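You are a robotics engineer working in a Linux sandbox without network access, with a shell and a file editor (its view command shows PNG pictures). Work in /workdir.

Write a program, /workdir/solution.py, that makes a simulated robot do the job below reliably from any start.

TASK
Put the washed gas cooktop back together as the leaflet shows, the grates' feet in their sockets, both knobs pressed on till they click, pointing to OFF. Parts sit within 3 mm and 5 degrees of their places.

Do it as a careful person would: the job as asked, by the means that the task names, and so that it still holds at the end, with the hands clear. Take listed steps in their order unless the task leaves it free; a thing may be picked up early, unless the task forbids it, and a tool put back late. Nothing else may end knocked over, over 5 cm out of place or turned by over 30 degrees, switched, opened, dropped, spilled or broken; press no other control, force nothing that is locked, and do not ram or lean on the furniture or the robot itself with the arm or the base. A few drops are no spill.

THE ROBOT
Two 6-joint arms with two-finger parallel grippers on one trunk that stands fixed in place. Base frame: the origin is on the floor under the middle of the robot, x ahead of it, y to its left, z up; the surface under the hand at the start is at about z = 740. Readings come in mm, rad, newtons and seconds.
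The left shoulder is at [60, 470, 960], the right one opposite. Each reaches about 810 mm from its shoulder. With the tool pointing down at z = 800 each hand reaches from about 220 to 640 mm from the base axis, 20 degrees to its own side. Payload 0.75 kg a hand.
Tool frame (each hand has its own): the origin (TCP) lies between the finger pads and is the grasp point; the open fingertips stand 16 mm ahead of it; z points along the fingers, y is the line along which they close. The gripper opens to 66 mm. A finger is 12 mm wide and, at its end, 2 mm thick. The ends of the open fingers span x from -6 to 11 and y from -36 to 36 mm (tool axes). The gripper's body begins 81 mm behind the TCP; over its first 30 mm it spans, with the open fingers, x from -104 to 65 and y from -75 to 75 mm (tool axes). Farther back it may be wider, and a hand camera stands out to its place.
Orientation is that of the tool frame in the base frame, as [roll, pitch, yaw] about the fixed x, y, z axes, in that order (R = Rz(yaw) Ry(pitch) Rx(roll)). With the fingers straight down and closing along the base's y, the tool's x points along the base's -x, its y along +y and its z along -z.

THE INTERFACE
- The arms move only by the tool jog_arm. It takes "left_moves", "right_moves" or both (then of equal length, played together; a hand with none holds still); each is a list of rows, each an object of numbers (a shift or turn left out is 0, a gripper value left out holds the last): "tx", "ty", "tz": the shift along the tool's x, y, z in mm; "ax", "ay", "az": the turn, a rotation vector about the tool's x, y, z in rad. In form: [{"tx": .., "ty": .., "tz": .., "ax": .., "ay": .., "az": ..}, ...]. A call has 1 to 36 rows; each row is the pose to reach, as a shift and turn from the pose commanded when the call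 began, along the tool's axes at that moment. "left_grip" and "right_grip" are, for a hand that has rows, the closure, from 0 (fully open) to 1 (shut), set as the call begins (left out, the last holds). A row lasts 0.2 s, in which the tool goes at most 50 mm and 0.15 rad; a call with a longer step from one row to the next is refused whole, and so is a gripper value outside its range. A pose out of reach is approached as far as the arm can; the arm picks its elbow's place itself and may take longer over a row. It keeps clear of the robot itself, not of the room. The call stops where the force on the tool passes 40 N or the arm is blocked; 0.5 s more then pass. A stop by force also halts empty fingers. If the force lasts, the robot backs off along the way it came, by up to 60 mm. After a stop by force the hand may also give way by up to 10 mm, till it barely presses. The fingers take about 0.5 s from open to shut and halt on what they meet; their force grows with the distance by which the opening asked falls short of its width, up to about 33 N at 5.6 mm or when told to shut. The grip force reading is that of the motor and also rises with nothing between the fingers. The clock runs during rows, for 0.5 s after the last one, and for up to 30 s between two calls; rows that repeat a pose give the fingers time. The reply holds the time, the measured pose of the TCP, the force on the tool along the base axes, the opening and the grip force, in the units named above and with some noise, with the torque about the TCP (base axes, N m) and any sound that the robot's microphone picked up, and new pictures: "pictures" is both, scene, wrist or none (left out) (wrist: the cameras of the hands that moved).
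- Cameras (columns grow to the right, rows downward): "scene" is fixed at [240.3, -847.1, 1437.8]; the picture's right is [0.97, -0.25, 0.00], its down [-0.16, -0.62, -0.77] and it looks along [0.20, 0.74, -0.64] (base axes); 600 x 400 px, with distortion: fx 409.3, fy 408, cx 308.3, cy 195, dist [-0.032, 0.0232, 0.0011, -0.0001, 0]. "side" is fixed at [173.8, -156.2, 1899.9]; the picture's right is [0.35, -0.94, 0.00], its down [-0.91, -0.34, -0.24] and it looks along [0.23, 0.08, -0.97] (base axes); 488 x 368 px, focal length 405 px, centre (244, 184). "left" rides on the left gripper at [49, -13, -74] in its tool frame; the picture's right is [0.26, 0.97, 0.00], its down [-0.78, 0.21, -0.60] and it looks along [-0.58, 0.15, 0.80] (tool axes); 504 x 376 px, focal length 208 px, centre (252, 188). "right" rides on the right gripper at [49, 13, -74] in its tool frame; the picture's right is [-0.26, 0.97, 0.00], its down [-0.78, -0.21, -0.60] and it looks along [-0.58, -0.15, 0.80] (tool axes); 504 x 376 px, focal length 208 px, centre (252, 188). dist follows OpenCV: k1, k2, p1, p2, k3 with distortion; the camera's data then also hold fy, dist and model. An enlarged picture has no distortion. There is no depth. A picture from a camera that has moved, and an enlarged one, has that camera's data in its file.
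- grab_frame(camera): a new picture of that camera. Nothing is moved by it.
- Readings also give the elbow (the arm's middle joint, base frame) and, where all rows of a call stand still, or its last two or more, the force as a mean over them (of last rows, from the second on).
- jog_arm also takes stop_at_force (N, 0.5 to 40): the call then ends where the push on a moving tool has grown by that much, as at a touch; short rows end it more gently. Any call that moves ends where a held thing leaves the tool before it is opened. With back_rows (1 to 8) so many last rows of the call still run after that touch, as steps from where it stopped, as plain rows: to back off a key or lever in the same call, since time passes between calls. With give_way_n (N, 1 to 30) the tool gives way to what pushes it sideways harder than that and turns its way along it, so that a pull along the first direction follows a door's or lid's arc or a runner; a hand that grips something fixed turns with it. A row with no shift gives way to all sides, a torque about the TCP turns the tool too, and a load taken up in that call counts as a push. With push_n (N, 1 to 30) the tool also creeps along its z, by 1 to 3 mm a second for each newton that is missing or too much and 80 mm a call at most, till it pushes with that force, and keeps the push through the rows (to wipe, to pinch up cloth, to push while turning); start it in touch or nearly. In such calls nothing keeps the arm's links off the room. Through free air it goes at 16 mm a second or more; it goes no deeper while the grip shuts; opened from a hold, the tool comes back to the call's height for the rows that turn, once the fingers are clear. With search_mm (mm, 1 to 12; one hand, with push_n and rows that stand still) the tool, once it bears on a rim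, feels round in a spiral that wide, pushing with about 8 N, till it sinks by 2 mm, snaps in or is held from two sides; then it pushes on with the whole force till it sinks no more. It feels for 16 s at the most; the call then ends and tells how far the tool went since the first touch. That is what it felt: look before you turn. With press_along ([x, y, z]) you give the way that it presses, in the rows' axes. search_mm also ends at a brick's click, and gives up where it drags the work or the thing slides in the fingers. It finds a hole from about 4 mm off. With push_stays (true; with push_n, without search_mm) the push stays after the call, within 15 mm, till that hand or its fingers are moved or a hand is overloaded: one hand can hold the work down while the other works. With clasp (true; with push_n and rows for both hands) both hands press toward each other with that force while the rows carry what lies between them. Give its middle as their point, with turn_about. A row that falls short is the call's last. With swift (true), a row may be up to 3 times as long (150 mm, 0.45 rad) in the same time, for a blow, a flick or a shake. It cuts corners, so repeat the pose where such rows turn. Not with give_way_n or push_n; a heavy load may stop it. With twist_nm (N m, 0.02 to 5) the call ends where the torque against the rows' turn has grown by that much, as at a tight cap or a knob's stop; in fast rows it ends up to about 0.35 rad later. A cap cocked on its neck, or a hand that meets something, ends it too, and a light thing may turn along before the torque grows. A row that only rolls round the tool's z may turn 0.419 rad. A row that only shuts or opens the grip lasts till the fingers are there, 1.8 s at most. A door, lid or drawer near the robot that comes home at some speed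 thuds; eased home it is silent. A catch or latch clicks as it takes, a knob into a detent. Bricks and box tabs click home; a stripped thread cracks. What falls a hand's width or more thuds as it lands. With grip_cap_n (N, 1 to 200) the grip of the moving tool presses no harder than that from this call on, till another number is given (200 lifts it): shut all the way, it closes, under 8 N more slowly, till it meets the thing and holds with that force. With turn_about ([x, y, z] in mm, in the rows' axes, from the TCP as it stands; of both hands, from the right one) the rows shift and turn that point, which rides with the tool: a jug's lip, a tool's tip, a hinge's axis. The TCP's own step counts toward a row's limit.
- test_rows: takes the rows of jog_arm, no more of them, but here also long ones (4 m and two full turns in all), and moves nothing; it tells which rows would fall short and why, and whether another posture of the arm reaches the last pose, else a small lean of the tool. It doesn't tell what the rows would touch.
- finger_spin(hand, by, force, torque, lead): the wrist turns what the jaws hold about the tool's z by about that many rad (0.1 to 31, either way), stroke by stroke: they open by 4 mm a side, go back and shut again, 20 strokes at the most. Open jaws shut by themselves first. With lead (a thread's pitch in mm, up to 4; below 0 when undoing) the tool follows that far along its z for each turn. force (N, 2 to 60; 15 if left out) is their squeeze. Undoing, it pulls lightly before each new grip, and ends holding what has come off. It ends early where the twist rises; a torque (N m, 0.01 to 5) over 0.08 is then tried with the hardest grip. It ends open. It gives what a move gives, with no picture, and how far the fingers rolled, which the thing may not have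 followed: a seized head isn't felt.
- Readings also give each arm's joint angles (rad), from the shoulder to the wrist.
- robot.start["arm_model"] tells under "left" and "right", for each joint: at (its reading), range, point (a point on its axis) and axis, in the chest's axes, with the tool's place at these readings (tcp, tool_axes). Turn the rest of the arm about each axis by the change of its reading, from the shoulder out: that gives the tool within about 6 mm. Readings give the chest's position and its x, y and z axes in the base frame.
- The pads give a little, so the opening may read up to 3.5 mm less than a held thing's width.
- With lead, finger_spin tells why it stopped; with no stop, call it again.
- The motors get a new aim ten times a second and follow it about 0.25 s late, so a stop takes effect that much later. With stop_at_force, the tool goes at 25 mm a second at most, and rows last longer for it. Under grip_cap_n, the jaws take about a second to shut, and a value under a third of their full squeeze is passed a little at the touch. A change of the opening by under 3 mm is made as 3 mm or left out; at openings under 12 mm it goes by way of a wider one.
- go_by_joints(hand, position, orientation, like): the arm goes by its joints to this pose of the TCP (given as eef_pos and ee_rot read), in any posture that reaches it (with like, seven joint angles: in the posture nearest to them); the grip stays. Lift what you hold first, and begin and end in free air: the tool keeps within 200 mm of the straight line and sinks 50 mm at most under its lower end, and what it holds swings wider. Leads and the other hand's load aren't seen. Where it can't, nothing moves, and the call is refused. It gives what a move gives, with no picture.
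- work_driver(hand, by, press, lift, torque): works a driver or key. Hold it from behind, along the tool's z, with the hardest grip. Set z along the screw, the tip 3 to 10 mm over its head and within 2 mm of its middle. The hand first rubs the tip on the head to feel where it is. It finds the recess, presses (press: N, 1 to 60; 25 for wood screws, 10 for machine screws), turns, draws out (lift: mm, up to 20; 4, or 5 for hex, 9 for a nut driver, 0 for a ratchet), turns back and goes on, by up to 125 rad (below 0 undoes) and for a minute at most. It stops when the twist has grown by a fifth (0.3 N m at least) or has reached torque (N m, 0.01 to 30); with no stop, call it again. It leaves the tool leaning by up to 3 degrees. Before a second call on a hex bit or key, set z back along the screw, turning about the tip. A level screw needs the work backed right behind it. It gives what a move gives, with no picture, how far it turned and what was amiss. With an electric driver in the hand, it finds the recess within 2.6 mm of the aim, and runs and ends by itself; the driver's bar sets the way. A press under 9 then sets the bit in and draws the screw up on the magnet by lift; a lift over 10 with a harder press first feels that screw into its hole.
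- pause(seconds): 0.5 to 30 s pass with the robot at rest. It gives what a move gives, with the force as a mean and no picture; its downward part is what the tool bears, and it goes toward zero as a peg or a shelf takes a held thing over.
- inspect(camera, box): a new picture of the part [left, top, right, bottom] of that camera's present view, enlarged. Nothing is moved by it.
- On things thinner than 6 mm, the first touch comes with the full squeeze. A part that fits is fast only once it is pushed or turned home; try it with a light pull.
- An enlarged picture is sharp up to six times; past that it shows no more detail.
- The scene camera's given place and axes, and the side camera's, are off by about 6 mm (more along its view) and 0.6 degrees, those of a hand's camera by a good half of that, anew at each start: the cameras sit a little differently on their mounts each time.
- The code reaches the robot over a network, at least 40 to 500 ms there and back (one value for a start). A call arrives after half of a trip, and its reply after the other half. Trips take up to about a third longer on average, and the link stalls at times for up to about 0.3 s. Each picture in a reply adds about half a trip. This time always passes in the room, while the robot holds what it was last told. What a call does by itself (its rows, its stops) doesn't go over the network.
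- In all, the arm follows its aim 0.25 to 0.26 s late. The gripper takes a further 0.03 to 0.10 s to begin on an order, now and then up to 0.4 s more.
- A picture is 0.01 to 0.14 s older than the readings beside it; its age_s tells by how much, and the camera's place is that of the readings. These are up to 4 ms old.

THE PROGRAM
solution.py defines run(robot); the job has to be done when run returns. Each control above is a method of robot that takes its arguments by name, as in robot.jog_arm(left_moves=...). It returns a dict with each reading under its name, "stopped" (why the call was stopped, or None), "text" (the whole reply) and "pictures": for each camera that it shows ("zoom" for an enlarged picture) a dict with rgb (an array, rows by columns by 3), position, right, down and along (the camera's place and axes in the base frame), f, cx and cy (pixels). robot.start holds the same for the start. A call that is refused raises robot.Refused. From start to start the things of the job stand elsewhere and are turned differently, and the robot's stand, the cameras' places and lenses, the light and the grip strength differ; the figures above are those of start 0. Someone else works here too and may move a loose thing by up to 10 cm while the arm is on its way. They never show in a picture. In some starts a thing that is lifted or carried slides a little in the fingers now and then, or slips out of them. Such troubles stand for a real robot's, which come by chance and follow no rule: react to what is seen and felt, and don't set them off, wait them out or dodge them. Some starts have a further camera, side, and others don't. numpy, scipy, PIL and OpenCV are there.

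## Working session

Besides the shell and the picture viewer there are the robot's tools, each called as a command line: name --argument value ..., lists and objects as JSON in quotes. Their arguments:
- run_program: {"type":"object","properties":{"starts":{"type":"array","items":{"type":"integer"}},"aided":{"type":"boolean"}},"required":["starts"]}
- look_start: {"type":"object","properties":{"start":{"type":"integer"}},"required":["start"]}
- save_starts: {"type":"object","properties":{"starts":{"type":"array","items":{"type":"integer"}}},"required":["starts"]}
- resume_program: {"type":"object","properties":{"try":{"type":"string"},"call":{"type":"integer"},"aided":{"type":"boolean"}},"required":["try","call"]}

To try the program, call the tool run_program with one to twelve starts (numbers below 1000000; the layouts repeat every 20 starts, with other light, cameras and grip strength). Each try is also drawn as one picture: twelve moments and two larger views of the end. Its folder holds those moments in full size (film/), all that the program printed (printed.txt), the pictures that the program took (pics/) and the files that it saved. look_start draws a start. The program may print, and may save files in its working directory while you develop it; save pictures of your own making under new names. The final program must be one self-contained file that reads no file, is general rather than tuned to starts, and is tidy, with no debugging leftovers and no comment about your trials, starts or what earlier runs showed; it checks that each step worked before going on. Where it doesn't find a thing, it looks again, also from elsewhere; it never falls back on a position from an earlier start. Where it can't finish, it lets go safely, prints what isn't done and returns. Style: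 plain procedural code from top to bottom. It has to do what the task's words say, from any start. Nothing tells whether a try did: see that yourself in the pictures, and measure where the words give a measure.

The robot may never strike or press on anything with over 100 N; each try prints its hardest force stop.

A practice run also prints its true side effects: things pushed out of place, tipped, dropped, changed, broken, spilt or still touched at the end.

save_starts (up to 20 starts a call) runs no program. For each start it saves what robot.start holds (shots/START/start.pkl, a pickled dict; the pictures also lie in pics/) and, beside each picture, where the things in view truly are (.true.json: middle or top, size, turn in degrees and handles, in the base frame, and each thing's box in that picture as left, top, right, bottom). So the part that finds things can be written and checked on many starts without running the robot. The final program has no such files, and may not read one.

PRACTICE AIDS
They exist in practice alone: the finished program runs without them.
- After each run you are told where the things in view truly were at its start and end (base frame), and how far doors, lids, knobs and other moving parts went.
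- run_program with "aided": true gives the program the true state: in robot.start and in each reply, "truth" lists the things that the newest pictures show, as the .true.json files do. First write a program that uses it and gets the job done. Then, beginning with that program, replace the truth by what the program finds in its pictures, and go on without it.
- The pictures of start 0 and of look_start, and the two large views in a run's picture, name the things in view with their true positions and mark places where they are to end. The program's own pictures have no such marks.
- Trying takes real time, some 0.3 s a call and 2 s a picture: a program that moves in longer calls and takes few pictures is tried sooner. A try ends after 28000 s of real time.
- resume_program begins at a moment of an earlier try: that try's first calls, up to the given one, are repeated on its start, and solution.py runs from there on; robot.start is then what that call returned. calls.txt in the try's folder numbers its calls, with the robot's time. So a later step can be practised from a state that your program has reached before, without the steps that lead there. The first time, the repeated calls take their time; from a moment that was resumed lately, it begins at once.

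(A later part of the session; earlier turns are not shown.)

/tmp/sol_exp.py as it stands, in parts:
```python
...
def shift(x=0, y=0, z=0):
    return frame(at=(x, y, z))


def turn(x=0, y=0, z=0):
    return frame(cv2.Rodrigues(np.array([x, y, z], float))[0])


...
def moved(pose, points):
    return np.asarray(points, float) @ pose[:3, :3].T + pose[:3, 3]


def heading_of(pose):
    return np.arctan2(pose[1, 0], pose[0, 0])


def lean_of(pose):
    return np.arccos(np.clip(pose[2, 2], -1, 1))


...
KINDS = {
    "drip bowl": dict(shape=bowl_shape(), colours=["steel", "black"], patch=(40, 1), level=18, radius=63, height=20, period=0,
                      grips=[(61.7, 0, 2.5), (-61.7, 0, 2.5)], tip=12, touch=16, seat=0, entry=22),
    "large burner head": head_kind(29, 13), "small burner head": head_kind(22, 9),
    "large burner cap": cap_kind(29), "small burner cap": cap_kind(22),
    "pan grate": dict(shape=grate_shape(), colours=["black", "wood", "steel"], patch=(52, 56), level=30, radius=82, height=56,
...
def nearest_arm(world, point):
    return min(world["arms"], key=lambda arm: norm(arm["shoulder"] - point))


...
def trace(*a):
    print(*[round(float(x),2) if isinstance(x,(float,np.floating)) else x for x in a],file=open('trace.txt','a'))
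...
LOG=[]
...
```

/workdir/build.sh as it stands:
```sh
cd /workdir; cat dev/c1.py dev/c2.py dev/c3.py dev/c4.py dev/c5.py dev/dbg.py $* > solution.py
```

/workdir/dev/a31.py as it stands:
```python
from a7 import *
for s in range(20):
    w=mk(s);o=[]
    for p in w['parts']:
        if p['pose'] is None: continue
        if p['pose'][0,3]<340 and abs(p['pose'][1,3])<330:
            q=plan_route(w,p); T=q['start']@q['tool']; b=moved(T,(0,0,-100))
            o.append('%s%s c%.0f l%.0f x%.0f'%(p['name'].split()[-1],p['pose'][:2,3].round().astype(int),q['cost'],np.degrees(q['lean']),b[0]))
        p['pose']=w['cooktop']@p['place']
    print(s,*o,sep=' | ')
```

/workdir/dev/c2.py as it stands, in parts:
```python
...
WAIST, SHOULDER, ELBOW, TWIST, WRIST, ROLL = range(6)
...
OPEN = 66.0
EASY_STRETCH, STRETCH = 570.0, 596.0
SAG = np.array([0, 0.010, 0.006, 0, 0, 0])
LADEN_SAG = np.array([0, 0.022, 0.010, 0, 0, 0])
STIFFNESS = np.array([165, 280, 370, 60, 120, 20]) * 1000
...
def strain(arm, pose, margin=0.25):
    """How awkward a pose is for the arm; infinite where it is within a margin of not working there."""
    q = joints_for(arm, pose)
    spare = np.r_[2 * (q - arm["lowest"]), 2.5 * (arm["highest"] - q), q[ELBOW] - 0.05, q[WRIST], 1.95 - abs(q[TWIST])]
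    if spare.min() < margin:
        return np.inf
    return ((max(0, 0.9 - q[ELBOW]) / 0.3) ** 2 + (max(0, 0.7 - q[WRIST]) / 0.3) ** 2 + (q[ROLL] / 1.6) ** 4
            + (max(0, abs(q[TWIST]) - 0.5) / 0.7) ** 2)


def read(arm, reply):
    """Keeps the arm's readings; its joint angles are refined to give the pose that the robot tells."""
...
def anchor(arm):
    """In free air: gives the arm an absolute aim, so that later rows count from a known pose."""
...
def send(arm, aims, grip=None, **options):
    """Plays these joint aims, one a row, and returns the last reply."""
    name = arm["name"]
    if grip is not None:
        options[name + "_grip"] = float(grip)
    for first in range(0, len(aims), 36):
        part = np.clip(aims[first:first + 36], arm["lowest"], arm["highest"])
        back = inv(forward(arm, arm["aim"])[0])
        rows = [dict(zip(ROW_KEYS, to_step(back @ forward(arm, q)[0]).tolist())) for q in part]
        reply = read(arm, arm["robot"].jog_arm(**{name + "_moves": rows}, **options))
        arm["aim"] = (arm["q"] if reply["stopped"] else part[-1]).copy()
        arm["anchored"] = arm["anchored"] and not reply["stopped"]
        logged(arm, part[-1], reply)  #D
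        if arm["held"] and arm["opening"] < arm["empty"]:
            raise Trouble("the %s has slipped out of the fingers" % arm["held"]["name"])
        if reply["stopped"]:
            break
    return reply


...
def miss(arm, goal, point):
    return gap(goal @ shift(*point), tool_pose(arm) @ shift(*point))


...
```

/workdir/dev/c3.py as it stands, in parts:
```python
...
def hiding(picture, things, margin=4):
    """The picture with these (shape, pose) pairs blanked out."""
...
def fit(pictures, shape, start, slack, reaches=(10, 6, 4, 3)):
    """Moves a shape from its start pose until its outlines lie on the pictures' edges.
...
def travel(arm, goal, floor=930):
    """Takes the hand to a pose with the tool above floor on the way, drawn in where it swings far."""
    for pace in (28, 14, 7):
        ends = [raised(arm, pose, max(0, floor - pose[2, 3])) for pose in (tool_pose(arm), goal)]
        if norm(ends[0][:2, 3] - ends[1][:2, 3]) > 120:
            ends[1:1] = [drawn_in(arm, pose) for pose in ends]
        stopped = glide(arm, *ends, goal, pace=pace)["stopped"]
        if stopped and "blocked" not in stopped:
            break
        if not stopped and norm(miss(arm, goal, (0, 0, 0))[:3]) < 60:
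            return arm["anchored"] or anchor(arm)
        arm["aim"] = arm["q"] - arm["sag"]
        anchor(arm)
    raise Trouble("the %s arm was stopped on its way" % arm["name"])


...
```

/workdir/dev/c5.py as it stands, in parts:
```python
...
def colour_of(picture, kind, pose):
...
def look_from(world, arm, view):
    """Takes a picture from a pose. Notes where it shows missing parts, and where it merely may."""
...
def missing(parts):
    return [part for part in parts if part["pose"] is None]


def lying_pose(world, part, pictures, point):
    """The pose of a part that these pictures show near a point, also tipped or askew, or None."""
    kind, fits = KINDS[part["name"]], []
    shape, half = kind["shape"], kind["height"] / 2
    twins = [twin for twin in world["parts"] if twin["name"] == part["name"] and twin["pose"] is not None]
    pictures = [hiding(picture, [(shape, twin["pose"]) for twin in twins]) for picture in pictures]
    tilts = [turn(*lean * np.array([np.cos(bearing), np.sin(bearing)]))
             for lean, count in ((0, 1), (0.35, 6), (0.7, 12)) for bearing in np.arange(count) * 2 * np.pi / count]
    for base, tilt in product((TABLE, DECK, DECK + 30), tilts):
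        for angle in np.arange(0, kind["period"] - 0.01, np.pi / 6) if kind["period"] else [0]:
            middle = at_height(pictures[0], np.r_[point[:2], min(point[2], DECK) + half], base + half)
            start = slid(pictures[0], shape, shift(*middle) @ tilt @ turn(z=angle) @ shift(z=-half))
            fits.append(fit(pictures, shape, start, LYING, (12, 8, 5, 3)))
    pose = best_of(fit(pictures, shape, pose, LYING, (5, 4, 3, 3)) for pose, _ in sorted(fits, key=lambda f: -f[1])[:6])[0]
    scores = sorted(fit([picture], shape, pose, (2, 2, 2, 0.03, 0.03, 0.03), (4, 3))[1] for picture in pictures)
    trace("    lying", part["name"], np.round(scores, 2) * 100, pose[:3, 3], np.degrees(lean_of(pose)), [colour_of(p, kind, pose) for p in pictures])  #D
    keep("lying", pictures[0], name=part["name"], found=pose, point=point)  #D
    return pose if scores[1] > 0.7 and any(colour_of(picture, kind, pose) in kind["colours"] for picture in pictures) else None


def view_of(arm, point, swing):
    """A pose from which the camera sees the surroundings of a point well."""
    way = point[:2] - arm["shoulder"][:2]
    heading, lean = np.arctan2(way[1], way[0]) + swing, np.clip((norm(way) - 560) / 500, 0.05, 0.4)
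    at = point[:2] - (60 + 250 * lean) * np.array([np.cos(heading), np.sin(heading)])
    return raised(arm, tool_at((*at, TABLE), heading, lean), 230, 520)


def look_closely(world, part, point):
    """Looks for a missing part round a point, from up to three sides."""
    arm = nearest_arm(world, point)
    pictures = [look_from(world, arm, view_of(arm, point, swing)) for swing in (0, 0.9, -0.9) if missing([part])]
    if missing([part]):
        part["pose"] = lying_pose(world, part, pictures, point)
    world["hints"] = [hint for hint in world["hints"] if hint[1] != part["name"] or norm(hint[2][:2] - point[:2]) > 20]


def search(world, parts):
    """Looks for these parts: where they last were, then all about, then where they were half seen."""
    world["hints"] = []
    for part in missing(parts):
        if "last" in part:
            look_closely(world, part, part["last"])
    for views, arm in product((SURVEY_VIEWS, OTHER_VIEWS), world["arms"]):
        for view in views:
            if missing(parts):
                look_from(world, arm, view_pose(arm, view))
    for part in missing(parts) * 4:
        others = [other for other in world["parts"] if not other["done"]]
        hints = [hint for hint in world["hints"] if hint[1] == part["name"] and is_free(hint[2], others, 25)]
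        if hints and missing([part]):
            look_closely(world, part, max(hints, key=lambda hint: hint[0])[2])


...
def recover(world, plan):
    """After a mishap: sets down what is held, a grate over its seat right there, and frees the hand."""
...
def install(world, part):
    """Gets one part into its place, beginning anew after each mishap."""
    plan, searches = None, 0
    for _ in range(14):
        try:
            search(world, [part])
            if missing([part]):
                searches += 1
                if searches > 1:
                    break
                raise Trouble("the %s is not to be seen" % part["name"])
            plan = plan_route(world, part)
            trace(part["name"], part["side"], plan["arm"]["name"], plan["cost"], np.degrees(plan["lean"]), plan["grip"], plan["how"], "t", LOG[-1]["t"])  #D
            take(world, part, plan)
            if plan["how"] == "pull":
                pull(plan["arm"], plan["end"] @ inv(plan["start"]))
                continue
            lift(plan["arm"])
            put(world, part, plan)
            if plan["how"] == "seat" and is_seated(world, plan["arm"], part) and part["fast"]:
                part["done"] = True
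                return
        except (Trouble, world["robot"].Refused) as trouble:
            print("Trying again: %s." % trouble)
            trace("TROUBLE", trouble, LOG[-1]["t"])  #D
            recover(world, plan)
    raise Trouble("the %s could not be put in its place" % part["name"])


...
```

```bash
cd /workdir && cp -r dev bak/dev_025 && python3 - <<'EOF'
import re
def sub(f,a,b):
    s=open(f).read(); assert s.count(a)==1,(f,a,s.count(a)); open(f,'w').write(s.replace(a,b))
sub('dev/c2.py','''        arm["aim"] = (arm["q"] if reply["stopped"] else part[-1]).copy()
        arm["anchored"] = arm["anchored"] and not reply["stopped"]
''','''        arm["aim"] = part[-1].copy()
        if reply["stopped"]:
            arm.update(aim=arm["q"].copy(), anchored=False)
        elif "out of reach" in reply["text"]:
            arm.update(aim=np.clip(arm["aim"], arm["q"] - 0.01 - 3 * arm["sag"], arm["q"] + 0.01), anchored=False)
''')
sub('dev/c2.py','''    return ((max(0, 0.9 - q[ELBOW]) / 0.3) ** 2 + (max(0, 0.7 - q[WRIST]) / 0.3) ** 2 + (q[ROLL] / 1.6) ** 4
            + (max(0, abs(q[TWIST]) - 0.5) / 0.7) ** 2)
''','''    x, y, z = moved(pose, (0, 0, -100))
    near_trunk = max(0, TRUNK_ROOM - x) if abs(y) < 300 and z < 940 else 0
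    return ((max(0, 0.9 - q[ELBOW]) / 0.3) ** 2 + (max(0, 0.7 - q[WRIST]) / 0.3) ** 2 + (q[ROLL] / 1.6) ** 4
            + (max(0, abs(q[TWIST]) - 0.5) / 0.7) ** 2 + (near_trunk / 9) ** 2)
''')
sub('dev/c2.py','''EASY_STRETCH, STRETCH = 570.0, 596.0
''','''EASY_STRETCH, STRETCH = 570.0, 596.0
TRUNK_ROOM = 280.0
''')
sub('dev/c3.py','''        if not stopped and norm(miss(arm, goal, (0, 0, 0))[:3]) < 60:
            return arm["anchored"] or anchor(arm)
''','''        if not stopped and norm(miss(arm, goal, (0, 0, 0))[:3]) < 60:
            if not arm["anchored"] or np.delete(abs(arm["q"] - arm["aim"]), SHOULDER).max() > 0.045:
                trace("  anchor", arm["anchored"], 1000 * (arm["q"] - arm["aim"]))  #D
                anchor(arm)
            return
''')
sub('dev/c5.py','''            trace("TROUBLE", trouble, LOG[-1]["t"])  #D
            recover(world, plan)
''','''            trace("TROUBLE", trouble, LOG[-1]["t"])  #D
            recover(world, plan)
            world["busy"]["anchored"] = False
''')
sub('dev/c5.py','''def lying_pose(world, part, pictures, point):
    """The pose of a part that these pictures show near a point, also tipped or askew, or None."""
    kind, fits = KINDS[part["name"]], []
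    shape, half = kind["shape"], kind["height"] / 2
    twins = [twin for twin in world["parts"] if twin["name"] == part["name"] and twin["pose"] is not None]
    pictures = [hiding(picture, [(shape, twin["pose"]) for twin in twins]) for picture in pictures]
''','''def lying_pose(world, part, pictures, point):
    """The pose of a part that these pictures show near a point, also tipped or askew, and its score."""
    kind, fits = KINDS[part["name"]], []
    shape, half = kind["shape"], kind["height"] / 2
    twins = [twin["pose"] for twin in world["parts"] if twin["name"] == part["name"] and twin is not part]
    pictures = [hiding(picture, [(shape, twin) for twin in twins if twin is not None]) for picture in pictures]
''')
sub('dev/c5.py','''    scores = sorted(fit([picture], shape, pose, (2, 2, 2, 0.03, 0.03, 0.03), (4, 3))[1] for picture in pictures)
''','''    scores = [fit([picture], shape, pose, (2, 2, 2, 0.03, 0.03, 0.03), (4, 3))[1] for picture in pictures]
''')
sub('dev/c5.py','''    return pose if scores[1] > 0.7 and any(colour_of(picture, kind, pose) in kind["colours"] for picture in pictures) else None
''','''    in_colour = np.mean([colour_of(picture, kind, pose) in kind["colours"] for picture in pictures]) > 0.5
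    return pose, np.mean(scores) * in_colour
''')
sub('dev/c5.py','''def look_closely(world, part, point):
    """Looks for a missing part round a point, from up to three sides."""
    arm = nearest_arm(world, point)
    pictures = [look_from(world, arm, view_of(arm, point, swing)) for swing in (0, 0.9, -0.9) if missing([part])]
    if missing([part]):
        part["pose"] = lying_pose(world, part, pictures, point)
    world["hints"] = [hint for hint in world["hints"] if hint[1] != part["name"] or norm(hint[2][:2] - point[:2]) > 20]
''','''def look_closely(world, part, point, least):
    """Looks for a missing part round a point from three sides, which also tell whether it lies tipped."""
    arm = nearest_arm(world, point)
    pictures = [look_from(world, arm, view_of(arm, point, swing)) for swing in (0, 0.9, -0.9)]
    world["hints"] = [hint for hint in world["hints"] if hint[1] != part["name"] or norm(hint[2][:2] - point[:2]) > 20]
    pose, score = lying_pose(world, part, pictures, point if missing([part]) else part["pose"][:3, 3])
    if score > (least if missing([part]) else 0.6) and lean_of(pose) > 0.12:
        part["pose"] = pose
    elif score > least and missing([part]):
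        part["pose"] = shift(*pose[:3, 3]) @ turn(z=heading_of(pose))
    elif least > score > 0.6:
        world["hints"].append((score, part["name"], pose[:3, 3]))
''')
sub('dev/c5.py','''            look_closely(world, part, part["last"])
''','''            look_closely(world, part, part["last"], 0.72)
''')
sub('dev/c5.py','''            look_closely(world, part, max(hints, key=lambda hint: hint[0])[2])
''','''            look_closely(world, part, max(hints, key=lambda hint: hint[0])[2], 0.6)
''')
EOF
sh build.sh && python3 dev/a31.py
```

```text
0 | head[ 318 -143] c2 l30 x291 | head[328 161] c8 l6 x321 | cap[293  59] c0 l14 x294 | cap[249 -58] c2 l18 x275
1 | cap[339  95] c4 l26 x294 | knob[ 325 -327] c10 l2 x325
2 | head[ 327 -175] c9 l46 x300 | head[317 136] c2 l26 x305 | cap[293  33] c3 l26 x303 | cap[333 -94] c0 l10 x319
3 | cap[339 -48] c2 l26 x294
4 | bowl[ 324 -283] c3 l18 x379 | head[ 318 -101] c1 l22 x303 | cap[280 146] c1 l10 x282 | cap[310 -17] c3 l26 x299
5 | head[321  38] c0 l18 x304 | cap[334 -43] c8 l42 x348 | cap[ 339 -181] c1 l14 x340
6 | cap[338  58] c3 l26 x294
7 | head[ 313 -186] c11 l2 x313 | cap[339 -59] c2 l22 x343
8 | bowl[319 316] c0 l2 x375 | head[ 294 -122] c1 l22 x279 | cap[290  42] c0 l10 x288 | cap[ 303 -239] c2 l14 x280
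9
10 | head[305  99] c0 l18 x292 | cap[334 -56] c1 l14 x314
11 | bowl[323 292] c2 l14 x317 | head[ 317 -180] c9 l2 x317 | head[299 179] c6 l42 x282 | cap[313  80] c2 l22 x322 | cap[292   9] c0 l14 x290
12 | head[ 297 -171] c4 l38 x294 | cap[298  88] c1 l14 x297 | cap[295   8] c0 l18 x300
13 | bowl[320 243] c2 l14 x382 | head[ 293 -241] c10 l2 x293 | cap[319  76] c2 l22 x282 | cap[ 319 -138] c1 l14 x296
14 | cap[326  60] c2 l22 x331 | cap[332 -59] c4 l30 x281
15 | head[ 299 -158] c2 l30 x280 | head[303 170] c4 l38 x297 | cap[311  46] c1 l14 x290 | cap[317 -31] c1 l18 x288
16 | head[ 302 -150] c2 l30 x280 | head[285 154] c2 l30 x283 | cap[318  38] c1 l18 x292 | cap[290 -66] c1 l14 x292
17 | head[ 284 -102] c0 l18 x280 | head[291 162] c3 l34 x281 | cap[313  66] c0 l10 x301 | cap[279 -11] c1 l22 x289
18 | head[308 225] c10 l2 x308
19
```

run_program --starts '[61,65,66,56,57,40,42,50,52,55,49,59]' --aided true

```text
start 61: the program ran to its end; ended at 1234 s after 470 calls; force stops 0; side effects: none; picture: runs/027_start61/film.png
truly, at the start (base frame, mm): gas cooktop middle [554.0, 149.0, 782.0], turned -90.0 degrees; drip bowl middle [350.0, 532.0, 750.0], turned -178.0 degrees; large burner head middle [355.0, -41.0, 753.0], turned 172.0 degrees; large burner cap middle [349.0, 193.0, 747.0], turned -116.0 degrees; pan grate middle [619.0, 475.0, 768.0], turned 9.0 degrees; drip bowl middle [436.0, -180.0, 750.0], turned -95.0 degrees; small burner head middle [380.0, 396.0, 753.0], turned 35.0 degrees; small burner cap middle [339.0, 95.0, 747.0], turned 91.0 degrees; pan grate middle [683.0, -177.0, 768.0], turned 102.0 degrees; burner knob middle [546.0, 650.0, 753.0], turned 162.0 degrees; burner knob middle [325.0, -327.0, 753.0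], turned -45.0 degrees
truly, at the end (base frame, mm): gas cooktop middle [554.0, 149.0, 782.0], turned -90.0 degrees; drip bowl middle [571.0, 249.0, 812.0], turned 95.0 degrees; large burner head middle [572.0, 249.0, 825.0], turned -171.0 degrees; large burner cap middle [572.0, 249.0, 839.0], turned -132.0 degrees; pan grate middle [572.0, 248.0, 830.0], turned 0.0 degrees; drip bowl middle [573.0, 50.0, 812.0], turned 174.0 degrees; small burner head middle [573.0, 49.0, 825.0], turned 76.0 degrees; small burner cap middle [573.0, 49.0, 839.0], turned 44.0 degrees; pan grate middle [572.0, 48.0, 830.0], turned 90.0 degrees; burner knob middle [444.0, 248.0, 817.0], turned -89.0 degrees; burner knob middle [446.0, 48.0, 817.0], turned -89.0 degrees
The cooktop is put together.

start 65: the program ran to its end; ended at 1482 s after 529 calls; force stops 0; side effects: none; picture: runs/027_start65/film.png
truly, at the start (base frame, mm): gas cooktop middle [586.0, -101.0, 782.0], turned -90.0 degrees; drip bowl middle [413.0, 269.0, 750.0], turned 21.0 degrees; large burner head middle [369.0, -278.0, 753.0], turned 139.0 degrees; large burner cap middle [334.0, -42.0, 747.0], turned 78.0 degrees; pan grate middle [631.0, 352.0, 768.0], turned 9.0 degrees; drip bowl middle [388.0, -452.0, 750.0], turned -82.0 degrees; small burner head middle [321.0, 38.0, 753.0], turned 9.0 degrees; small burner cap middle [339.0, -181.0, 747.0], turned -87.0 degrees; pan grate middle [679.0, -488.0, 768.0], turned -158.0 degrees; burner knob middle [558.0, 180.0, 753.0], turned -44.0 degrees; burner knob middle [510.0, -650.0, 753.0], turned -119.0 degrees
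truly, at the end (base frame, mm): gas cooktop middle [586.0, -101.0, 782.0], turned -90.0 degrees; drip bowl middle [605.0, -1.0, 812.0], turned 87.0 degrees; large burner head middle [603.0, -2.0, 825.0], turned -116.0 degrees; large burner cap middle [604.0, -1.0, 839.0], turned 140.0 degrees; pan grate middle [605.0, -1.0, 830.0], turned -90.0 degrees; drip bowl middle [605.0, -202.0, 812.0], turned -154.0 degrees; small burner head middle [605.0, -202.0, 825.0], turned -17.0 degrees; small burner cap middle [605.0, -202.0, 839.0], turned -149.0 degrees; pan grate middle [605.0, -202.0, 830.0], turned -89.0 degrees; burner knob middle [477.0, -2.0, 817.0], turned -90.0 degrees; burner knob middle [478.0, -202.0, 817.0], turned -90.0 degrees
Trying again: the drip bowl has slipped out of the fingers.
Trying again: the pan grate is not where it was.
The cooktop is put together.

start 66: the program ran to its end; ended at 1356 s after 552 calls; force stops 0; side effects: none; picture: runs/027_start66/film.png
truly, at the start (base frame, mm): gas cooktop middle [547.0, 150.0, 782.0], turned -90.0 degrees; drip bowl middle [440.0, 441.0, 750.0], turned 84.0 degrees; large burner head middle [426.0, -104.0, 753.0], turned -109.0 degrees; large burner cap middle [358.0, 178.0, 747.0], turned -100.0 degrees; pan grate middle [688.0, 480.0, 768.0], turned 2.0 degrees; drip bowl middle [436.0, -231.0, 750.0], turned 90.0 degrees; small burner head middle [349.0, 314.0, 753.0], turned -17.0 degrees; small burner cap middle [338.0, 58.0, 747.0], turned -12.0 degrees; pan grate middle [640.0, -220.0, 768.0], turned 75.0 degrees; burner knob middle [349.0, 571.0, 753.0], turned 24.0 degrees; burner knob middle [425.0, -392.0, 753.0], turned -156.0 degrees
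truly, at the end (base frame, mm): gas cooktop middle [547.0, 150.0, 782.0], turned -90.0 degrees; drip bowl middle [566.0, 251.0, 812.0], turned 109.0 degrees; large burner head middle [565.0, 250.0, 825.0], turned -126.0 degrees; large burner cap middle [565.0, 250.0, 839.0], turned -113.0 degrees; pan grate middle [566.0, 251.0, 830.0], turned 0.0 degrees; drip bowl middle [564.0, 50.0, 812.0], turned -162.0 degrees; small burner head middle [566.0, 51.0, 825.0], turned -109.0 degrees; small burner cap middle [565.0, 51.0, 845.0], turned -172.0 degrees; pan grate middle [566.0, 50.0, 830.0], turned 90.0 degrees; burner knob middle [438.0, 250.0, 817.0], turned -89.0 degrees; burner knob middle [438.0, 50.0, 817.0], turned -90.0 degrees
Trying again: the pan grate has slipped out of the fingers.
The cooktop is put together.

start 56: the program ran to its end; ended at 1031 s after 418 calls; force stops 0; side effects: none; picture: runs/027_start56/film.png
truly, at the start (base frame, mm): gas cooktop middle [523.0, 0.0, 782.0], turned -93.0 degrees; drip bowl middle [361.0, 315.0, 750.0], turned -84.0 degrees; large burner head middle [302.0, -150.0, 753.0], turned -63.0 degrees; large burner cap middle [318.0, 38.0, 747.0], turned -105.0 degrees; pan grate middle [653.0, 378.0, 768.0], turned 29.0 degrees; drip bowl middle [362.0, -311.0, 750.0], turned -117.0 degrees; small burner head middle [285.0, 154.0, 753.0], turned -17.0 degrees; small burner cap middle [290.0, -66.0, 747.0], turned 169.0 degrees; pan grate middle [576.0, -362.0, 768.0], turned 59.0 degrees; burner knob middle [482.0, 320.0, 753.0], turned 56.0 degrees; burner knob middle [409.0, -495.0, 753.0], turned 149.0 degrees
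truly, at the end (base frame, mm): gas cooktop middle [523.0, 0.0, 782.0], turned -93.0 degrees; drip bowl middle [546.0, 99.0, 812.0], turned 166.0 degrees; large burner head middle [546.0, 99.0, 825.0], turned -3.0 degrees; large burner cap middle [546.0, 99.0, 839.0], turned -111.0 degrees; pan grate middle [545.0, 100.0, 830.0], turned -3.0 degrees; drip bowl middle [536.0, -100.0, 812.0], turned 165.0 degrees; small burner head middle [535.0, -101.0, 825.0], turned -92.0 degrees; small burner cap middle [536.0, -100.0, 839.0], turned 120.0 degrees; pan grate middle [536.0, -101.0, 830.0], turned 87.0 degrees; burner knob middle [419.0, 105.0, 817.0], turned -93.0 degrees; burner knob middle [409.0, -94.0, 817.0], turned -93.0 degrees
The cooktop is put together.

start 57: the program ran to its end; ended at 1138 s after 414 calls; force stops 0; side effects: none; picture: runs/027_start57/film.png
truly, at the start (base frame, mm): gas cooktop middle [519.0, 37.0, 782.0], turned -89.0 degrees; drip bowl middle [350.0, 393.0, 750.0], turned -102.0 degrees; large burner head middle [284.0, -102.0, 753.0], turned -68.0 degrees; large burner cap middle [313.0, 66.0, 747.0], turned -83.0 degrees; pan grate middle [596.0, 472.0, 768.0], turned 141.0 degrees; drip bowl middle [379.0, -267.0, 750.0], turned -90.0 degrees; small burner head middle [291.0, 162.0, 753.0], turned -85.0 degrees; small burner cap middle [279.0, -11.0, 747.0], turned -60.0 degrees; pan grate middle [551.0, -280.0, 768.0], turned 173.0 degrees; burner knob middle [403.0, 562.0, 753.0], turned -166.0 degrees; burner knob middle [336.0, -427.0, 753.0], turned -93.0 degrees
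truly, at the end (base frame, mm): gas cooktop middle [519.0, 37.0, 782.0], turned -89.0 degrees; drip bowl middle [536.0, 139.0, 812.0], turned -40.0 degrees; large burner head middle [536.0, 137.0, 825.0], turned -21.0 degrees; large burner cap middle [537.0, 137.0, 839.0], turned -87.0 degrees; pan grate middle [535.0, 137.0, 830.0], turned 91.0 degrees; drip bowl middle [539.0, -62.0, 812.0], turned -22.0 degrees; small burner head middle [539.0, -62.0, 825.0], turned -141.0 degrees; small burner cap middle [540.0, -62.0, 839.0], turned -119.0 degrees; pan grate middle [539.0, -62.0, 830.0], turned -179.0 degrees; burner knob middle [409.0, 135.0, 817.0], turned -88.0 degrees; burner knob middle [412.0, -65.0, 817.0], turned -89.0 degrees
The cooktop is put together.

start 40: the program ran to its end; ended at 1211 s after 499 calls; force stops 0; side effects: none; picture: runs/027_start40/film.png
truly, at the start (base frame, mm): gas cooktop middle [512.0, -2.0, 782.0], turned -89.0 degrees; drip bowl middle [353.0, 293.0, 750.0], turned 105.0 degrees; large burner head middle [318.0, -143.0, 753.0], turned 168.0 degrees; large burner cap middle [293.0, 59.0, 747.0], turned 57.0 degrees; pan grate middle [652.0, 339.0, 768.0], turned 66.0 degrees; drip bowl middle [374.0, -361.0, 750.0], turned -105.0 degrees; small burner head middle [328.0, 161.0, 753.0], turned -77.0 degrees; small burner cap middle [249.0, -58.0, 747.0], turned 134.0 degrees; pan grate middle [615.0, -345.0, 768.0], turned 165.0 degrees; burner knob middle [520.0, 501.0, 753.0], turned 80.0 degrees; burner knob middle [420.0, -483.0, 753.0], turned 20.0 degrees
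truly, at the end (base frame, mm): gas cooktop middle [512.0, -2.0, 782.0], turned -89.0 degrees; drip bowl middle [531.0, 97.0, 812.0], turned 178.0 degrees; large burner head middle [530.0, 97.0, 825.0], turned -157.0 degrees; large burner cap middle [531.0, 97.0, 839.0], turned 103.0 degrees; pan grate middle [529.0, 98.0, 830.0], turned 0.0 degrees; drip bowl middle [531.0, -103.0, 812.0], turned 176.0 degrees; small burner head middle [532.0, -102.0, 825.0], turned -124.0 degrees; small burner cap middle [531.0, -102.0, 839.0], turned 16.0 degrees; pan grate middle [531.0, -103.0, 830.0], turned -180.0 degrees; burner knob middle [402.0, 97.0, 817.0], turned -89.0 degrees; burner knob middle [404.0, -103.0, 817.0], turned -90.0 degrees
The cooktop is put together.

start 42: the program ran to its end; ended at 1186 s after 464 calls; force stops 1, the hardest at 40 N; side effects: none; picture: runs/027_start42/film.png
truly, at the start (base frame, mm): gas cooktop middle [541.0, -60.0, 782.0], turned -93.0 degrees; drip bowl middle [375.0, 264.0, 750.0], turned -73.0 degrees; large burner head middle [327.0, -175.0, 753.0], turned -83.0 degrees; large burner cap middle [293.0, 33.0, 747.0], turned -103.0 degrees; pan grate middle [595.0, 303.0, 768.0], turned -69.0 degrees; drip bowl middle [334.0, -366.0, 750.0], turned -105.0 degrees; small burner head middle [317.0, 136.0, 753.0], turned -17.0 degrees; small burner cap middle [333.0, -94.0, 747.0], turned 111.0 degrees; pan grate middle [579.0, -451.0, 768.0], turned 67.0 degrees; burner knob middle [379.0, 490.0, 753.0], turned 91.0 degrees; burner knob middle [406.0, -527.0, 753.0], turned -43.0 degrees
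truly, at the end (base frame, mm): gas cooktop middle [541.0, -60.0, 782.0], turned -93.0 degrees; drip bowl middle [565.0, 37.0, 812.0], turned -168.0 degrees; large burner head middle [566.0, 39.0, 825.0], turned -83.0 degrees; large burner cap middle [566.0, 39.0, 839.0], turned -36.0 degrees; pan grate middle [565.0, 38.0, 830.0], turned -93.0 degrees; drip bowl middle [554.0, -162.0, 812.0], turned -22.0 degrees; small burner head middle [554.0, -161.0, 825.0], turned -78.0 degrees; small burner cap middle [554.0, -161.0, 839.0], turned 136.0 degrees; pan grate middle [553.0, -161.0, 830.0], turned 87.0 degrees; burner knob middle [438.0, 46.0, 817.0], turned -93.0 degrees; burner knob middle [426.0, -153.0, 817.0], turned -94.0 degrees
Trying again: the small burner cap is not where it was.
The cooktop is put together.

start 50: the program ran to its end; ended at 1364 s after 570 calls; force stops 0; side effects: none; picture: runs/027_start50/film.png
truly, at the start (base frame, mm): gas cooktop middle [547.0, -47.0, 782.0], turned -87.0 degrees; drip bowl middle [367.0, 253.0, 750.0], turned -91.0 degrees; large burner head middle [402.0, -391.0, 753.0], turned -151.0 degrees; large burner cap middle [342.0, -263.0, 747.0], turned 120.0 degrees; pan grate middle [749.0, 288.0, 768.0], turned -92.0 degrees; drip bowl middle [397.0, -596.0, 750.0], turned -23.0 degrees; small burner head middle [305.0, 99.0, 753.0], turned -56.0 degrees; small burner cap middle [334.0, -56.0, 747.0], turned -179.0 degrees; pan grate middle [656.0, -467.0, 768.0], turned 35.0 degrees; burner knob middle [326.0, 409.0, 753.0], turned 138.0 degrees; burner knob middle [606.0, -299.0, 753.0], turned -126.0 degrees
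truly, at the end (base frame, mm): gas cooktop middle [547.0, -47.0, 782.0], turned -87.0 degrees; drip bowl middle [560.0, 53.0, 812.0], turned -7.0 degrees; large burner head middle [560.0, 55.0, 825.0], turned -118.0 degrees; large burner cap middle [560.0, 55.0, 839.0], turned 121.0 degrees; pan grate middle [559.0, 54.0, 830.0], turned -87.0 degrees; drip bowl middle [570.0, -146.0, 812.0], turned -52.0 degrees; small burner head middle [570.0, -145.0, 825.0], turned -95.0 degrees; small burner cap middle [571.0, -145.0, 839.0], turned 120.0 degrees; pan grate middle [570.0, -145.0, 830.0], turned 93.0 degrees; burner knob middle [433.0, 48.0, 817.0], turned -86.0 degrees; burner knob middle [443.0, -152.0, 817.0], turned -87.0 degrees
The cooktop is put together.

start 52: the program ran to its end; ended at 1300 s after 485 calls; force stops 0; side effects: none; picture: runs/027_start52/film.png
truly, at the start (base frame, mm): gas cooktop middle [514.0, 2.0, 782.0], turned -87.0 degrees; drip bowl middle [348.0, 335.0, 750.0], turned 89.0 degrees; large burner head middle [297.0, -171.0, 753.0], turned -87.0 degrees; large burner cap middle [298.0, 88.0, 747.0], turned -72.0 degrees; pan grate middle [569.0, 425.0, 768.0], turned 112.0 degrees; drip bowl middle [363.0, -357.0, 750.0], turned 176.0 degrees; small burner head middle [282.0, 469.0, 753.0], turned -75.0 degrees; small burner cap middle [295.0, 8.0, 747.0], turned 9.0 degrees; pan grate middle [557.0, -332.0, 768.0], turned -102.0 degrees; burner knob middle [373.0, 455.0, 753.0], turned 8.0 degrees; burner knob middle [393.0, -478.0, 753.0], turned 83.0 degrees
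truly, at the end (base frame, mm): gas cooktop middle [514.0, 2.0, 782.0], turned -87.0 degrees; drip bowl middle [527.0, 103.0, 812.0], turned 165.0 degrees; large burner head middle [527.0, 103.0, 825.0], turned -85.0 degrees; large burner cap middle [527.0, 103.0, 839.0], turned -26.0 degrees; pan grate middle [526.0, 103.0, 830.0], turned 93.0 degrees; drip bowl middle [537.0, -97.0, 812.0], turned -75.0 degrees; small burner head middle [538.0, -97.0, 825.0], turned -132.0 degrees; small burner cap middle [538.0, -97.0, 839.0], turned -46.0 degrees; pan grate middle [536.0, -98.0, 830.0], turned -87.0 degrees; burner knob middle [400.0, 96.0, 817.0], turned -87.0 degrees; burner knob middle [410.0, -104.0, 817.0], turned -87.0 degrees
Trying again: the pan grate has slipped out of the fingers.
The cooktop is put together.

start 55: the program ran to its end; ended at 1061 s after 429 calls; force stops 0; side effects: none; picture: runs/027_start55/film.png
truly, at the start (base frame, mm): gas cooktop middle [524.0, -4.0, 782.0], turned -87.0 degrees; drip bowl middle [379.0, 308.0, 750.0], turned -93.0 degrees; large burner head middle [299.0, -158.0, 753.0], turned -67.0 degrees; large burner cap middle [311.0, 46.0, 747.0], turned -84.0 degrees; pan grate middle [609.0, 379.0, 768.0], turned -18.0 degrees; drip bowl middle [423.0, -323.0, 750.0], turned 99.0 degrees; small burner head middle [303.0, 170.0, 753.0], turned -81.0 degrees; small burner cap middle [317.0, -31.0, 747.0], turned -102.0 degrees; pan grate middle [607.0, -398.0, 768.0], turned -95.0 degrees; burner knob middle [279.0, 436.0, 753.0], turned 19.0 degrees; burner knob middle [398.0, -452.0, 753.0], turned 36.0 degrees
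truly, at the end (base frame, mm): gas cooktop middle [524.0, -4.0, 782.0], turned -87.0 degrees; drip bowl middle [536.0, 98.0, 812.0], turned 174.0 degrees; large burner head middle [537.0, 97.0, 825.0], turned -1.0 degrees; large burner cap middle [538.0, 96.0, 839.0], turned -98.0 degrees; pan grate middle [537.0, 97.0, 830.0], turned -87.0 degrees; drip bowl middle [547.0, -104.0, 812.0], turned -166.0 degrees; small burner head middle [547.0, -102.0, 825.0], turned -148.0 degrees; small burner cap middle [547.0, -102.0, 839.0], turned -89.0 degrees; pan grate middle [547.0, -103.0, 830.0], turned -87.0 degrees; burner knob middle [410.0, 90.0, 817.0], turned -87.0 degrees; burner knob middle [420.0, -109.0, 817.0], turned -87.0 degrees
The cooktop is put together.

start 49: the program ran to its end; ended at 1346 s after 526 calls; force stops 0; side effects: none; picture: runs/027_start49/film.png
truly, at the start (base frame, mm): gas cooktop middle [569.0, 17.0, 782.0], turned -88.0 degrees; drip bowl middle [391.0, 311.0, 750.0], turned -94.0 degrees; large burner head middle [369.0, -161.0, 753.0], turned 27.0 degrees; large burner cap middle [344.0, 88.0, 747.0], turned -93.0 degrees; pan grate middle [630.0, 419.0, 768.0], turned 123.0 degrees; drip bowl middle [382.0, -306.0, 750.0], turned -103.0 degrees; small burner head middle [436.0, 429.0, 753.0], turned 22.0 degrees; small burner cap middle [374.0, -42.0, 747.0], turned 16.0 degrees; pan grate middle [595.0, -319.0, 768.0], turned -66.0 degrees; burner knob middle [364.0, 490.0, 753.0], turned 88.0 degrees; burner knob middle [354.0, -471.0, 753.0], turned -25.0 degrees
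truly, at the end (base frame, mm): gas cooktop middle [569.0, 17.0, 782.0], turned -88.0 degrees; drip bowl middle [583.0, 117.0, 812.0], turned -16.0 degrees; large burner head middle [583.0, 118.0, 825.0], turned 77.0 degrees; large burner cap middle [584.0, 117.0, 839.0], turned -106.0 degrees; pan grate middle [582.0, 118.0, 830.0], turned 92.0 degrees; drip bowl middle [590.0, -81.0, 812.0], turned -1.0 degrees; small burner head middle [591.0, -82.0, 825.0], turned -43.0 degrees; small burner cap middle [591.0, -82.0, 839.0], turned 31.0 degrees; pan grate middle [592.0, -82.0, 830.0], turned -88.0 degrees; burner knob middle [456.0, 113.0, 817.0], turned -87.0 degrees; burner knob middle [464.0, -87.0, 817.0], turned -88.0 degrees
Trying again: the drip bowl has slipped out of the fingers.
Trying again: the small burner head has slipped out of the fingers.
The cooktop is put together.

start 59: the program ran to its end; ended at 1220 s after 494 calls; force stops 0; side effects: none; picture: runs/027_start59/film.png
truly, at the start (base frame, mm): gas cooktop middle [601.0, 12.0, 782.0], turned -91.0 degrees; drip bowl middle [509.0, 372.0, 750.0], turned -89.0 degrees; large burner head middle [376.0, -122.0, 753.0], turned 91.0 degrees; large burner cap middle [411.0, 101.0, 747.0], turned -3.0 degrees; pan grate middle [758.0, 355.0, 768.0], turned -17.0 degrees; drip bowl middle [474.0, -297.0, 750.0], turned -97.0 degrees; small burner head middle [384.0, 188.0, 753.0], turned -28.0 degrees; small burner cap middle [371.0, 23.0, 747.0], turned -44.0 degrees; pan grate middle [686.0, -332.0, 768.0], turned -55.0 degrees; burner knob middle [401.0, 331.0, 753.0], turned 17.0 degrees; burner knob middle [393.0, -443.0, 753.0], turned 25.0 degrees
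truly, at the end (base frame, mm): gas cooktop middle [601.0, 12.0, 782.0], turned -91.0 degrees; drip bowl middle [621.0, 110.0, 812.0], turned 165.0 degrees; large burner head middle [622.0, 111.0, 825.0], turned 121.0 degrees; large burner cap middle [621.0, 112.0, 839.0], turned -39.0 degrees; pan grate middle [622.0, 111.0, 830.0], turned -1.0 degrees; drip bowl middle [618.0, -89.0, 812.0], turned -162.0 degrees; small burner head middle [617.0, -89.0, 825.0], turned -23.0 degrees; small burner cap middle [617.0, -88.0, 839.0], turned -105.0 degrees; pan grate middle [618.0, -89.0, 830.0], turned -91.0 degrees; burner knob middle [494.0, 114.0, 817.0], turned -91.0 degrees; burner knob middle [490.0, -86.0, 817.0], turned -91.0 degrees
The cooktop is put together.
```

```bash
cd /workdir; grep -h END runs/027*/trace.txt | cut -c1-260; python3 dev/st.py 027; awk '/^small burner cap/,/^pan grate/' runs/027_start66/trace.txt
```

```text
END bowlL(1.3,2.7,0,-0) headL(1.3,1.7,0,-0) capL(1.3,2.7,0,-0) grateL(0.3,0.7,0,-1) bowlR(1.3,-0.8,0,-0) headR(0.3,0.3,0,-0) capR(0.3,-0.7,0,-0) grateR(1.3,-0.8,0,-1) knobL(-0.9,0.7,0,0) knobR(-0.9,-0.7,0,-1)
END bowlL(1.9,0.9,0,0) headL(-0.2,1.8,0,0) capL(-0.2,1.8,0,-0) grateL(0.9,0.8,0,0) bowlR(1.2,0.3,0,-0) headR(0.2,0.3,0,-0) capR(0.2,0.3,0,0) grateR(0.2,-0.7,0,0) knobL(-0.5,0.6,0,0) knobR(-1.1,-1.0,0,-1)
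END bowlL(0.5,-0.5,0,0) headL(-0.4,-0.5,0,-0) capL(0.6,0.5,0,-0) grateL(-0.5,-1.5,0,0) bowlR(-1.3,-0.4,0,0) headR(-0.3,0.5,0,0) capR(-0.3,0.5,0,-0) grateR(-0.3,1.5,0,0) knobL(0.1,-0.6,0,1) knobR(0.3,0.4,0,0)
END bowlL(0.8,0.2,0,-0) headL(-1.2,0.3,0,-0) capL(-1.2,0.3,0,0) grateL(-0.2,-0.7,0,0) bowlR(0.1,-0.2,0,0) headR(-0.9,-0.2,0,-0) capR(-0.9,0.8,0,-0) grateR(-0.9,-0.2,0,0) knobL(-0.8,0.1,0,1) knobR(-0.6,-0.4,0,0)
END bowlL(-0.2,0.3,0,0) headL(-0.2,0.3,0,0) capL(-0.2,0.3,0,-0) grateL(-0.2,-0.7,0,0) bowlR(0.1,-0.2,0,0) headR(0.1,0.8,0,-0) capR(0.1,0.8,0,0) grateR(1.0,-1.3,0,0) knobL(0.2,0.1,0,0) knobR(0.4,-0.4,0,0)
END bowlL(-1.2,-0.7,0,-0) headL(-0.2,0.3,0,-0) capL(0.9,1.2,0,0) grateL(-0.2,0.3,0,0) bowlR(1.1,-0.3,0,-0) headR(-0.9,-0.2,0,0) capR(-0.9,-0.2,0,-0) grateR(0.1,-0.2,0,0) knobL(0.2,0.1,0,0) knobR(-0.6,-0.4,0,0)
END bowlL(-0.1,-0.2,0,-0) headL(-0.1,-0.2,0,-0) capL(-0.1,-0.2,0,-0) grateL(-1.0,-1.3,0,0) bowlR(-0.8,0.2,0,0) headR(0.2,-0.7,0,-0) capR(-0.8,0.2,0,-0) grateR(0.2,0.3,0,0) knobL(0.6,-0.4,0,0) knobR(-0.2,0.1,0,0)
END bowlL(-1.7,0.8,0,0) headL(0.3,0.7,0,0) capL(0.3,1.7,0,0) grateL(0.3,-0.3,0,0) bowlR(-0.7,0.3,0,-0) headR(-0.7,0.3,0,-0) capR(-0.6,1.3,0,0) grateR(-0.7,0.3,0,0) knobL(0.1,0.7,0,1) knobR(0.1,0.2,0,0)
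END bowlL(1.7,0.3,0,0) headL(0.6,1.3,0,0) capL(-0.3,0.3,0,0) grateL(0.6,1.3,0,0) bowlR(0.7,0.8,0,0) headR(0.7,-0.2,0,0) capR(-0.3,-0.3,0,-0) grateR(0.7,0.8,0,0) knobL(-0.1,0.2,0,0) knobR(-0.1,-0.3,0,0)
END bowlL(0.0,-1.0,0,0) headL(0.0,0.0,0,-0) capL(0.0,0.0,0,0) grateL(1.0,0.0,0,0) bowlR(-1.0,1.0,0,0) headR(0.0,1.0,0,0) capR(0.0,1.0,0,-0) grateR(1.0,0.0,0,0) knobL(1.0,-1.0,0,1) knobR(1.0,1.0,0,1)
END bowlL(0.0,1.0,0,0) headL(1.0,-1.0,0,0) capL(0.0,0.0,0,-0) grateL(0.0,1.0,0,0) bowlR(1.0,1.0,0,-0) headR(1.0,1.0,0,-0) capR(1.0,1.0,0,0) grateR(1.0,1.0,0,1) knobL(1.0,0.0,0,0) knobR(1.0,1.0,0,0)
END bowlL(-1.0,1.0,0,0) headL(0.0,0.0,0,0) capL(0.0,0.0,0,0) grateL(-1.0,1.0,0,0) bowlR(0.0,-1.0,0,-0) headR(-1.0,1.0,0,0) capR(-1.0,0.0,6,0) grateR(0.0,1.0,0,0) knobL(0.0,0.0,0,1) knobR(0.0,0.0,0,0)
40 large burner head l l c2 l30 seat t327 grip [-1.0, 1.0, -1.8, 56.8]
40 small burner cap r r c2 l18 seat t590 tries 3 look [0.62, 0.62, 0.46] held 0.52
40 pan grate l l c0 l14 seat t786 held 0.38
42 large burner cap l l c4 l26 seat t587 look [0.84, 0.73, 0.61] held 0.51
42 small burner cap r r c0 l10 seat t672 look [0.98, 0.06] TROUBLE the small burner cap is not where it was 689.7
49 drip bowl l l c1 l10 seat t131 ! 171 [] stopped in row 6 (left hand): the held thing left the tool; t TROUBLE the drip bowl has slipped out of the fingers 170.6
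49 small burner head r l c11 l2 set down t552 ! 588 [] stopped in row 10 (left hand): the held thing left the tool;  TROUBLE the small burner head has slipped out of the fingers 588.3
50 drip bowl l l c2 l18 seat t131 top 0.00
50 burner knob l l c5 l2 seat t1064 tries 2
50 burner knob r r c15 l22 set down t1196 top 0.00
52 drip bowl r r c1 l6 seat t242 top 0.60
52 pan grate l l c0 l10 seat t811 ! 852 [] stopped in row 5 (left hand): the held thing left the tool; t TROUBLE the pan grate has slipped out of the fingers 852.4
56 drip bowl l l c1 l6 seat t133 top 0.63
59 drip bowl r r c3 l22 seat t214 top 0.00
61 burner knob r r c10 l2 set down t1037 top 0.00
65 drip bowl l l c9 l38 seat t165 ! 210 [] stopped in row 9 (left hand): the held thing left the tool; t TROUBLE the drip bowl has slipped out of the fingers 209.6
65 drip bowl l l c9 l38 seat t233 tries 2 look [0.59, 0.76, 1.0] held 0.48 grip [-1.0, 1.1, -1.7, 1.8] off [0.62, 2.7, 0.3, -2.8, 0.3, 0.1, 0.0]
65 pan grate l l c11 l42 seat t864 look [0.0] TROUBLE the pan grate is not where it was 880.7
65 pan grate l l c12 l42 seat t904 placed [0.87, 0.88]
65 burner knob l l c14 l2 set down t1166 top 0.00
66 small burner cap r l c3 l26 seat t623 placed [0.3, 0.39, 0.48]
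66 pan grate r r c16 l50 seat t929 ! 983 [] stopped in row 21 (right hand): the held thing left the tool; TROUBLE the pan grate has slipped out of the fingers 983.4
small burner cap right left 2.69 26.0 (0, 0, 44) seat t 622.7
    look 1.0 [ 1.2  0.5 -1.4] [ 0.  -0.1 -0. ]
    look 0.96 [-0.1 -0.3  1.2] [-0.  -0.1 -0. ]
    look 0.89 [-0.4  0.2  0. ] [ 0.  -0.1  0. ]
  grip [ 0.2 -0.5  0.9] 42.7
    held 0.84 0.96 [-0.4  0.2  0.3] [ 0.1 -0.1 -0.1] 42.7
  lift 54.9 [-1.2 47.6  9.4 -8.   0.6  2.6]
    held 0.98 0.98 42.7
    held 0.98 0.94 42.7
    top 1.0 1.0 60 [1.  0.2 0.2] [0. 0. 0.]
  at [-21.5  -4.8  85.6] [-0.   0.3 -0.3] [-9.9  7.8 -3.4]
    held 0.98 0.9 42.7
    top 1.0 1.0 72 [-0.2 -0.5  0.3] [-0.  -0.1  0. ]
  at [-10.   -2.4  31.8] [-0.2  0.9 -0.1] [-10.1   8.7  -0.7]
    held 0.94 0.75 42.7
    top 0.9 0.96 55 [ 0.4 -0.1  0.2] [ 0.5 -0.2  0.2]
  at [ 0.6  0.7 14.4] [ 0.1 -0.6 -0. ] [-5.2  3.8 -0.3]
    held 0.92 0.96 42.7
    top 0.93 1.0 67 [-0.3 -0.1  0.1] [ 0.1 -0.1  0.2]
  at [ 1.5  0.3 -0. ] [ 0.  -0.5 -0.1] [1.6 0.1 5.1]
    top 0.93 1.0 74 [ 0.5  0.5 -0.4] [ 0.2  0.2 -0.4]
  placed 0.3 [ 1.1  0.3 -0.1] [0.1 0.2 0. ]
    top 0.98 0.99 126 [ 0.2 -0.2  0.3] [-0.  0.  0.]
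  placed 0.39 [ 7.7 -1.5  6.2] [-0.2 -2.   0. ]
    top 0.98 0.97 139 [ 0.2 -0.6 -0.1] [-0. -0. -0.]
  placed 0.48 [-0.4 -0.4 11.4] [ 1.2 -1.5 -0. ]
    seen small burner cap 802.0 1.0 0.87 [486.7  90.8 802.7] -2.0 black
    lying small burner cap [97. 97. 93.] [487.8  89.7 798. ] 2.11 ['black', 'black', 'black']
small burner cap right left 12.6 26.0 (0, 0, 44) seat t 721.5
    look 0.96 [ 0.4 -0.6 -1.6] [-0.1  0.5 -0. ]
    look 0.9 [ 0.9 -0.5 -2.3] [ 0.  -0.3  0. ]
    look 0.72 [0.2 0.2 0.4] [-0.  -0.2  0. ]
  grip [-0.2  0.6 -1.8] 42.5
    held 0.75 0.71 42.5
  lift 50.66 [ 0.1 46.5 24.5 -6.9 -9.8  4.2]
    held 0.8 0.83 [-0.5  0.3  0.7] [-0.1 -0.6  0. ] 42.5
    held 0.89 0.85 42.5
    top 1.0 1.0 55 [1.4 0.4 0.3] [0. 0. 0.]
  at [-21.7  -4.2  86.8] [0.  0.6 0.2] [-10.2   8.7  -3.1]
    held 0.89 0.8 42.5
    top 1.0 1.0 62 [-0.1 -0.5  0.1] [0.  0.  0.1]
  at [-8.9 -1.1 33.1] [-0.1  0.5 -0. ] [-5.4  4.7  0. ]
    held 0.89 0.73 42.5
    top 0.99 0.98 52 [ 0.  -0.3  0. ] [ 0.  -0.2  0. ]
  at [ 0.7  0.5 14.4] [ 0.  -0.6 -0.1] [-6.   5.3 -0.1]
    held 0.39 0.78 [-0.   0.2 -0.5] [ 0.6 -1.9 -0.3] 42.5
    top 1.0 1.0 65 [ 0.1 -0.  -0. ] [ 0.  -0.1 -0. ]
  at [-0.1 -0.1  2.3] [-0.7 -2.1  0. ] [ 3.2 -4.  10.2]
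    top 1.0 1.0 72 [-0.3  0.1 -0.4] [-0.1  0.1 -0.4]
  placed 1.0 [0.  0.5 1.3] [ 0.2 -0.4 -0. ]
pan grate left left 10.08 18.0 (52.5, 0, 57) pull t 823.7
```

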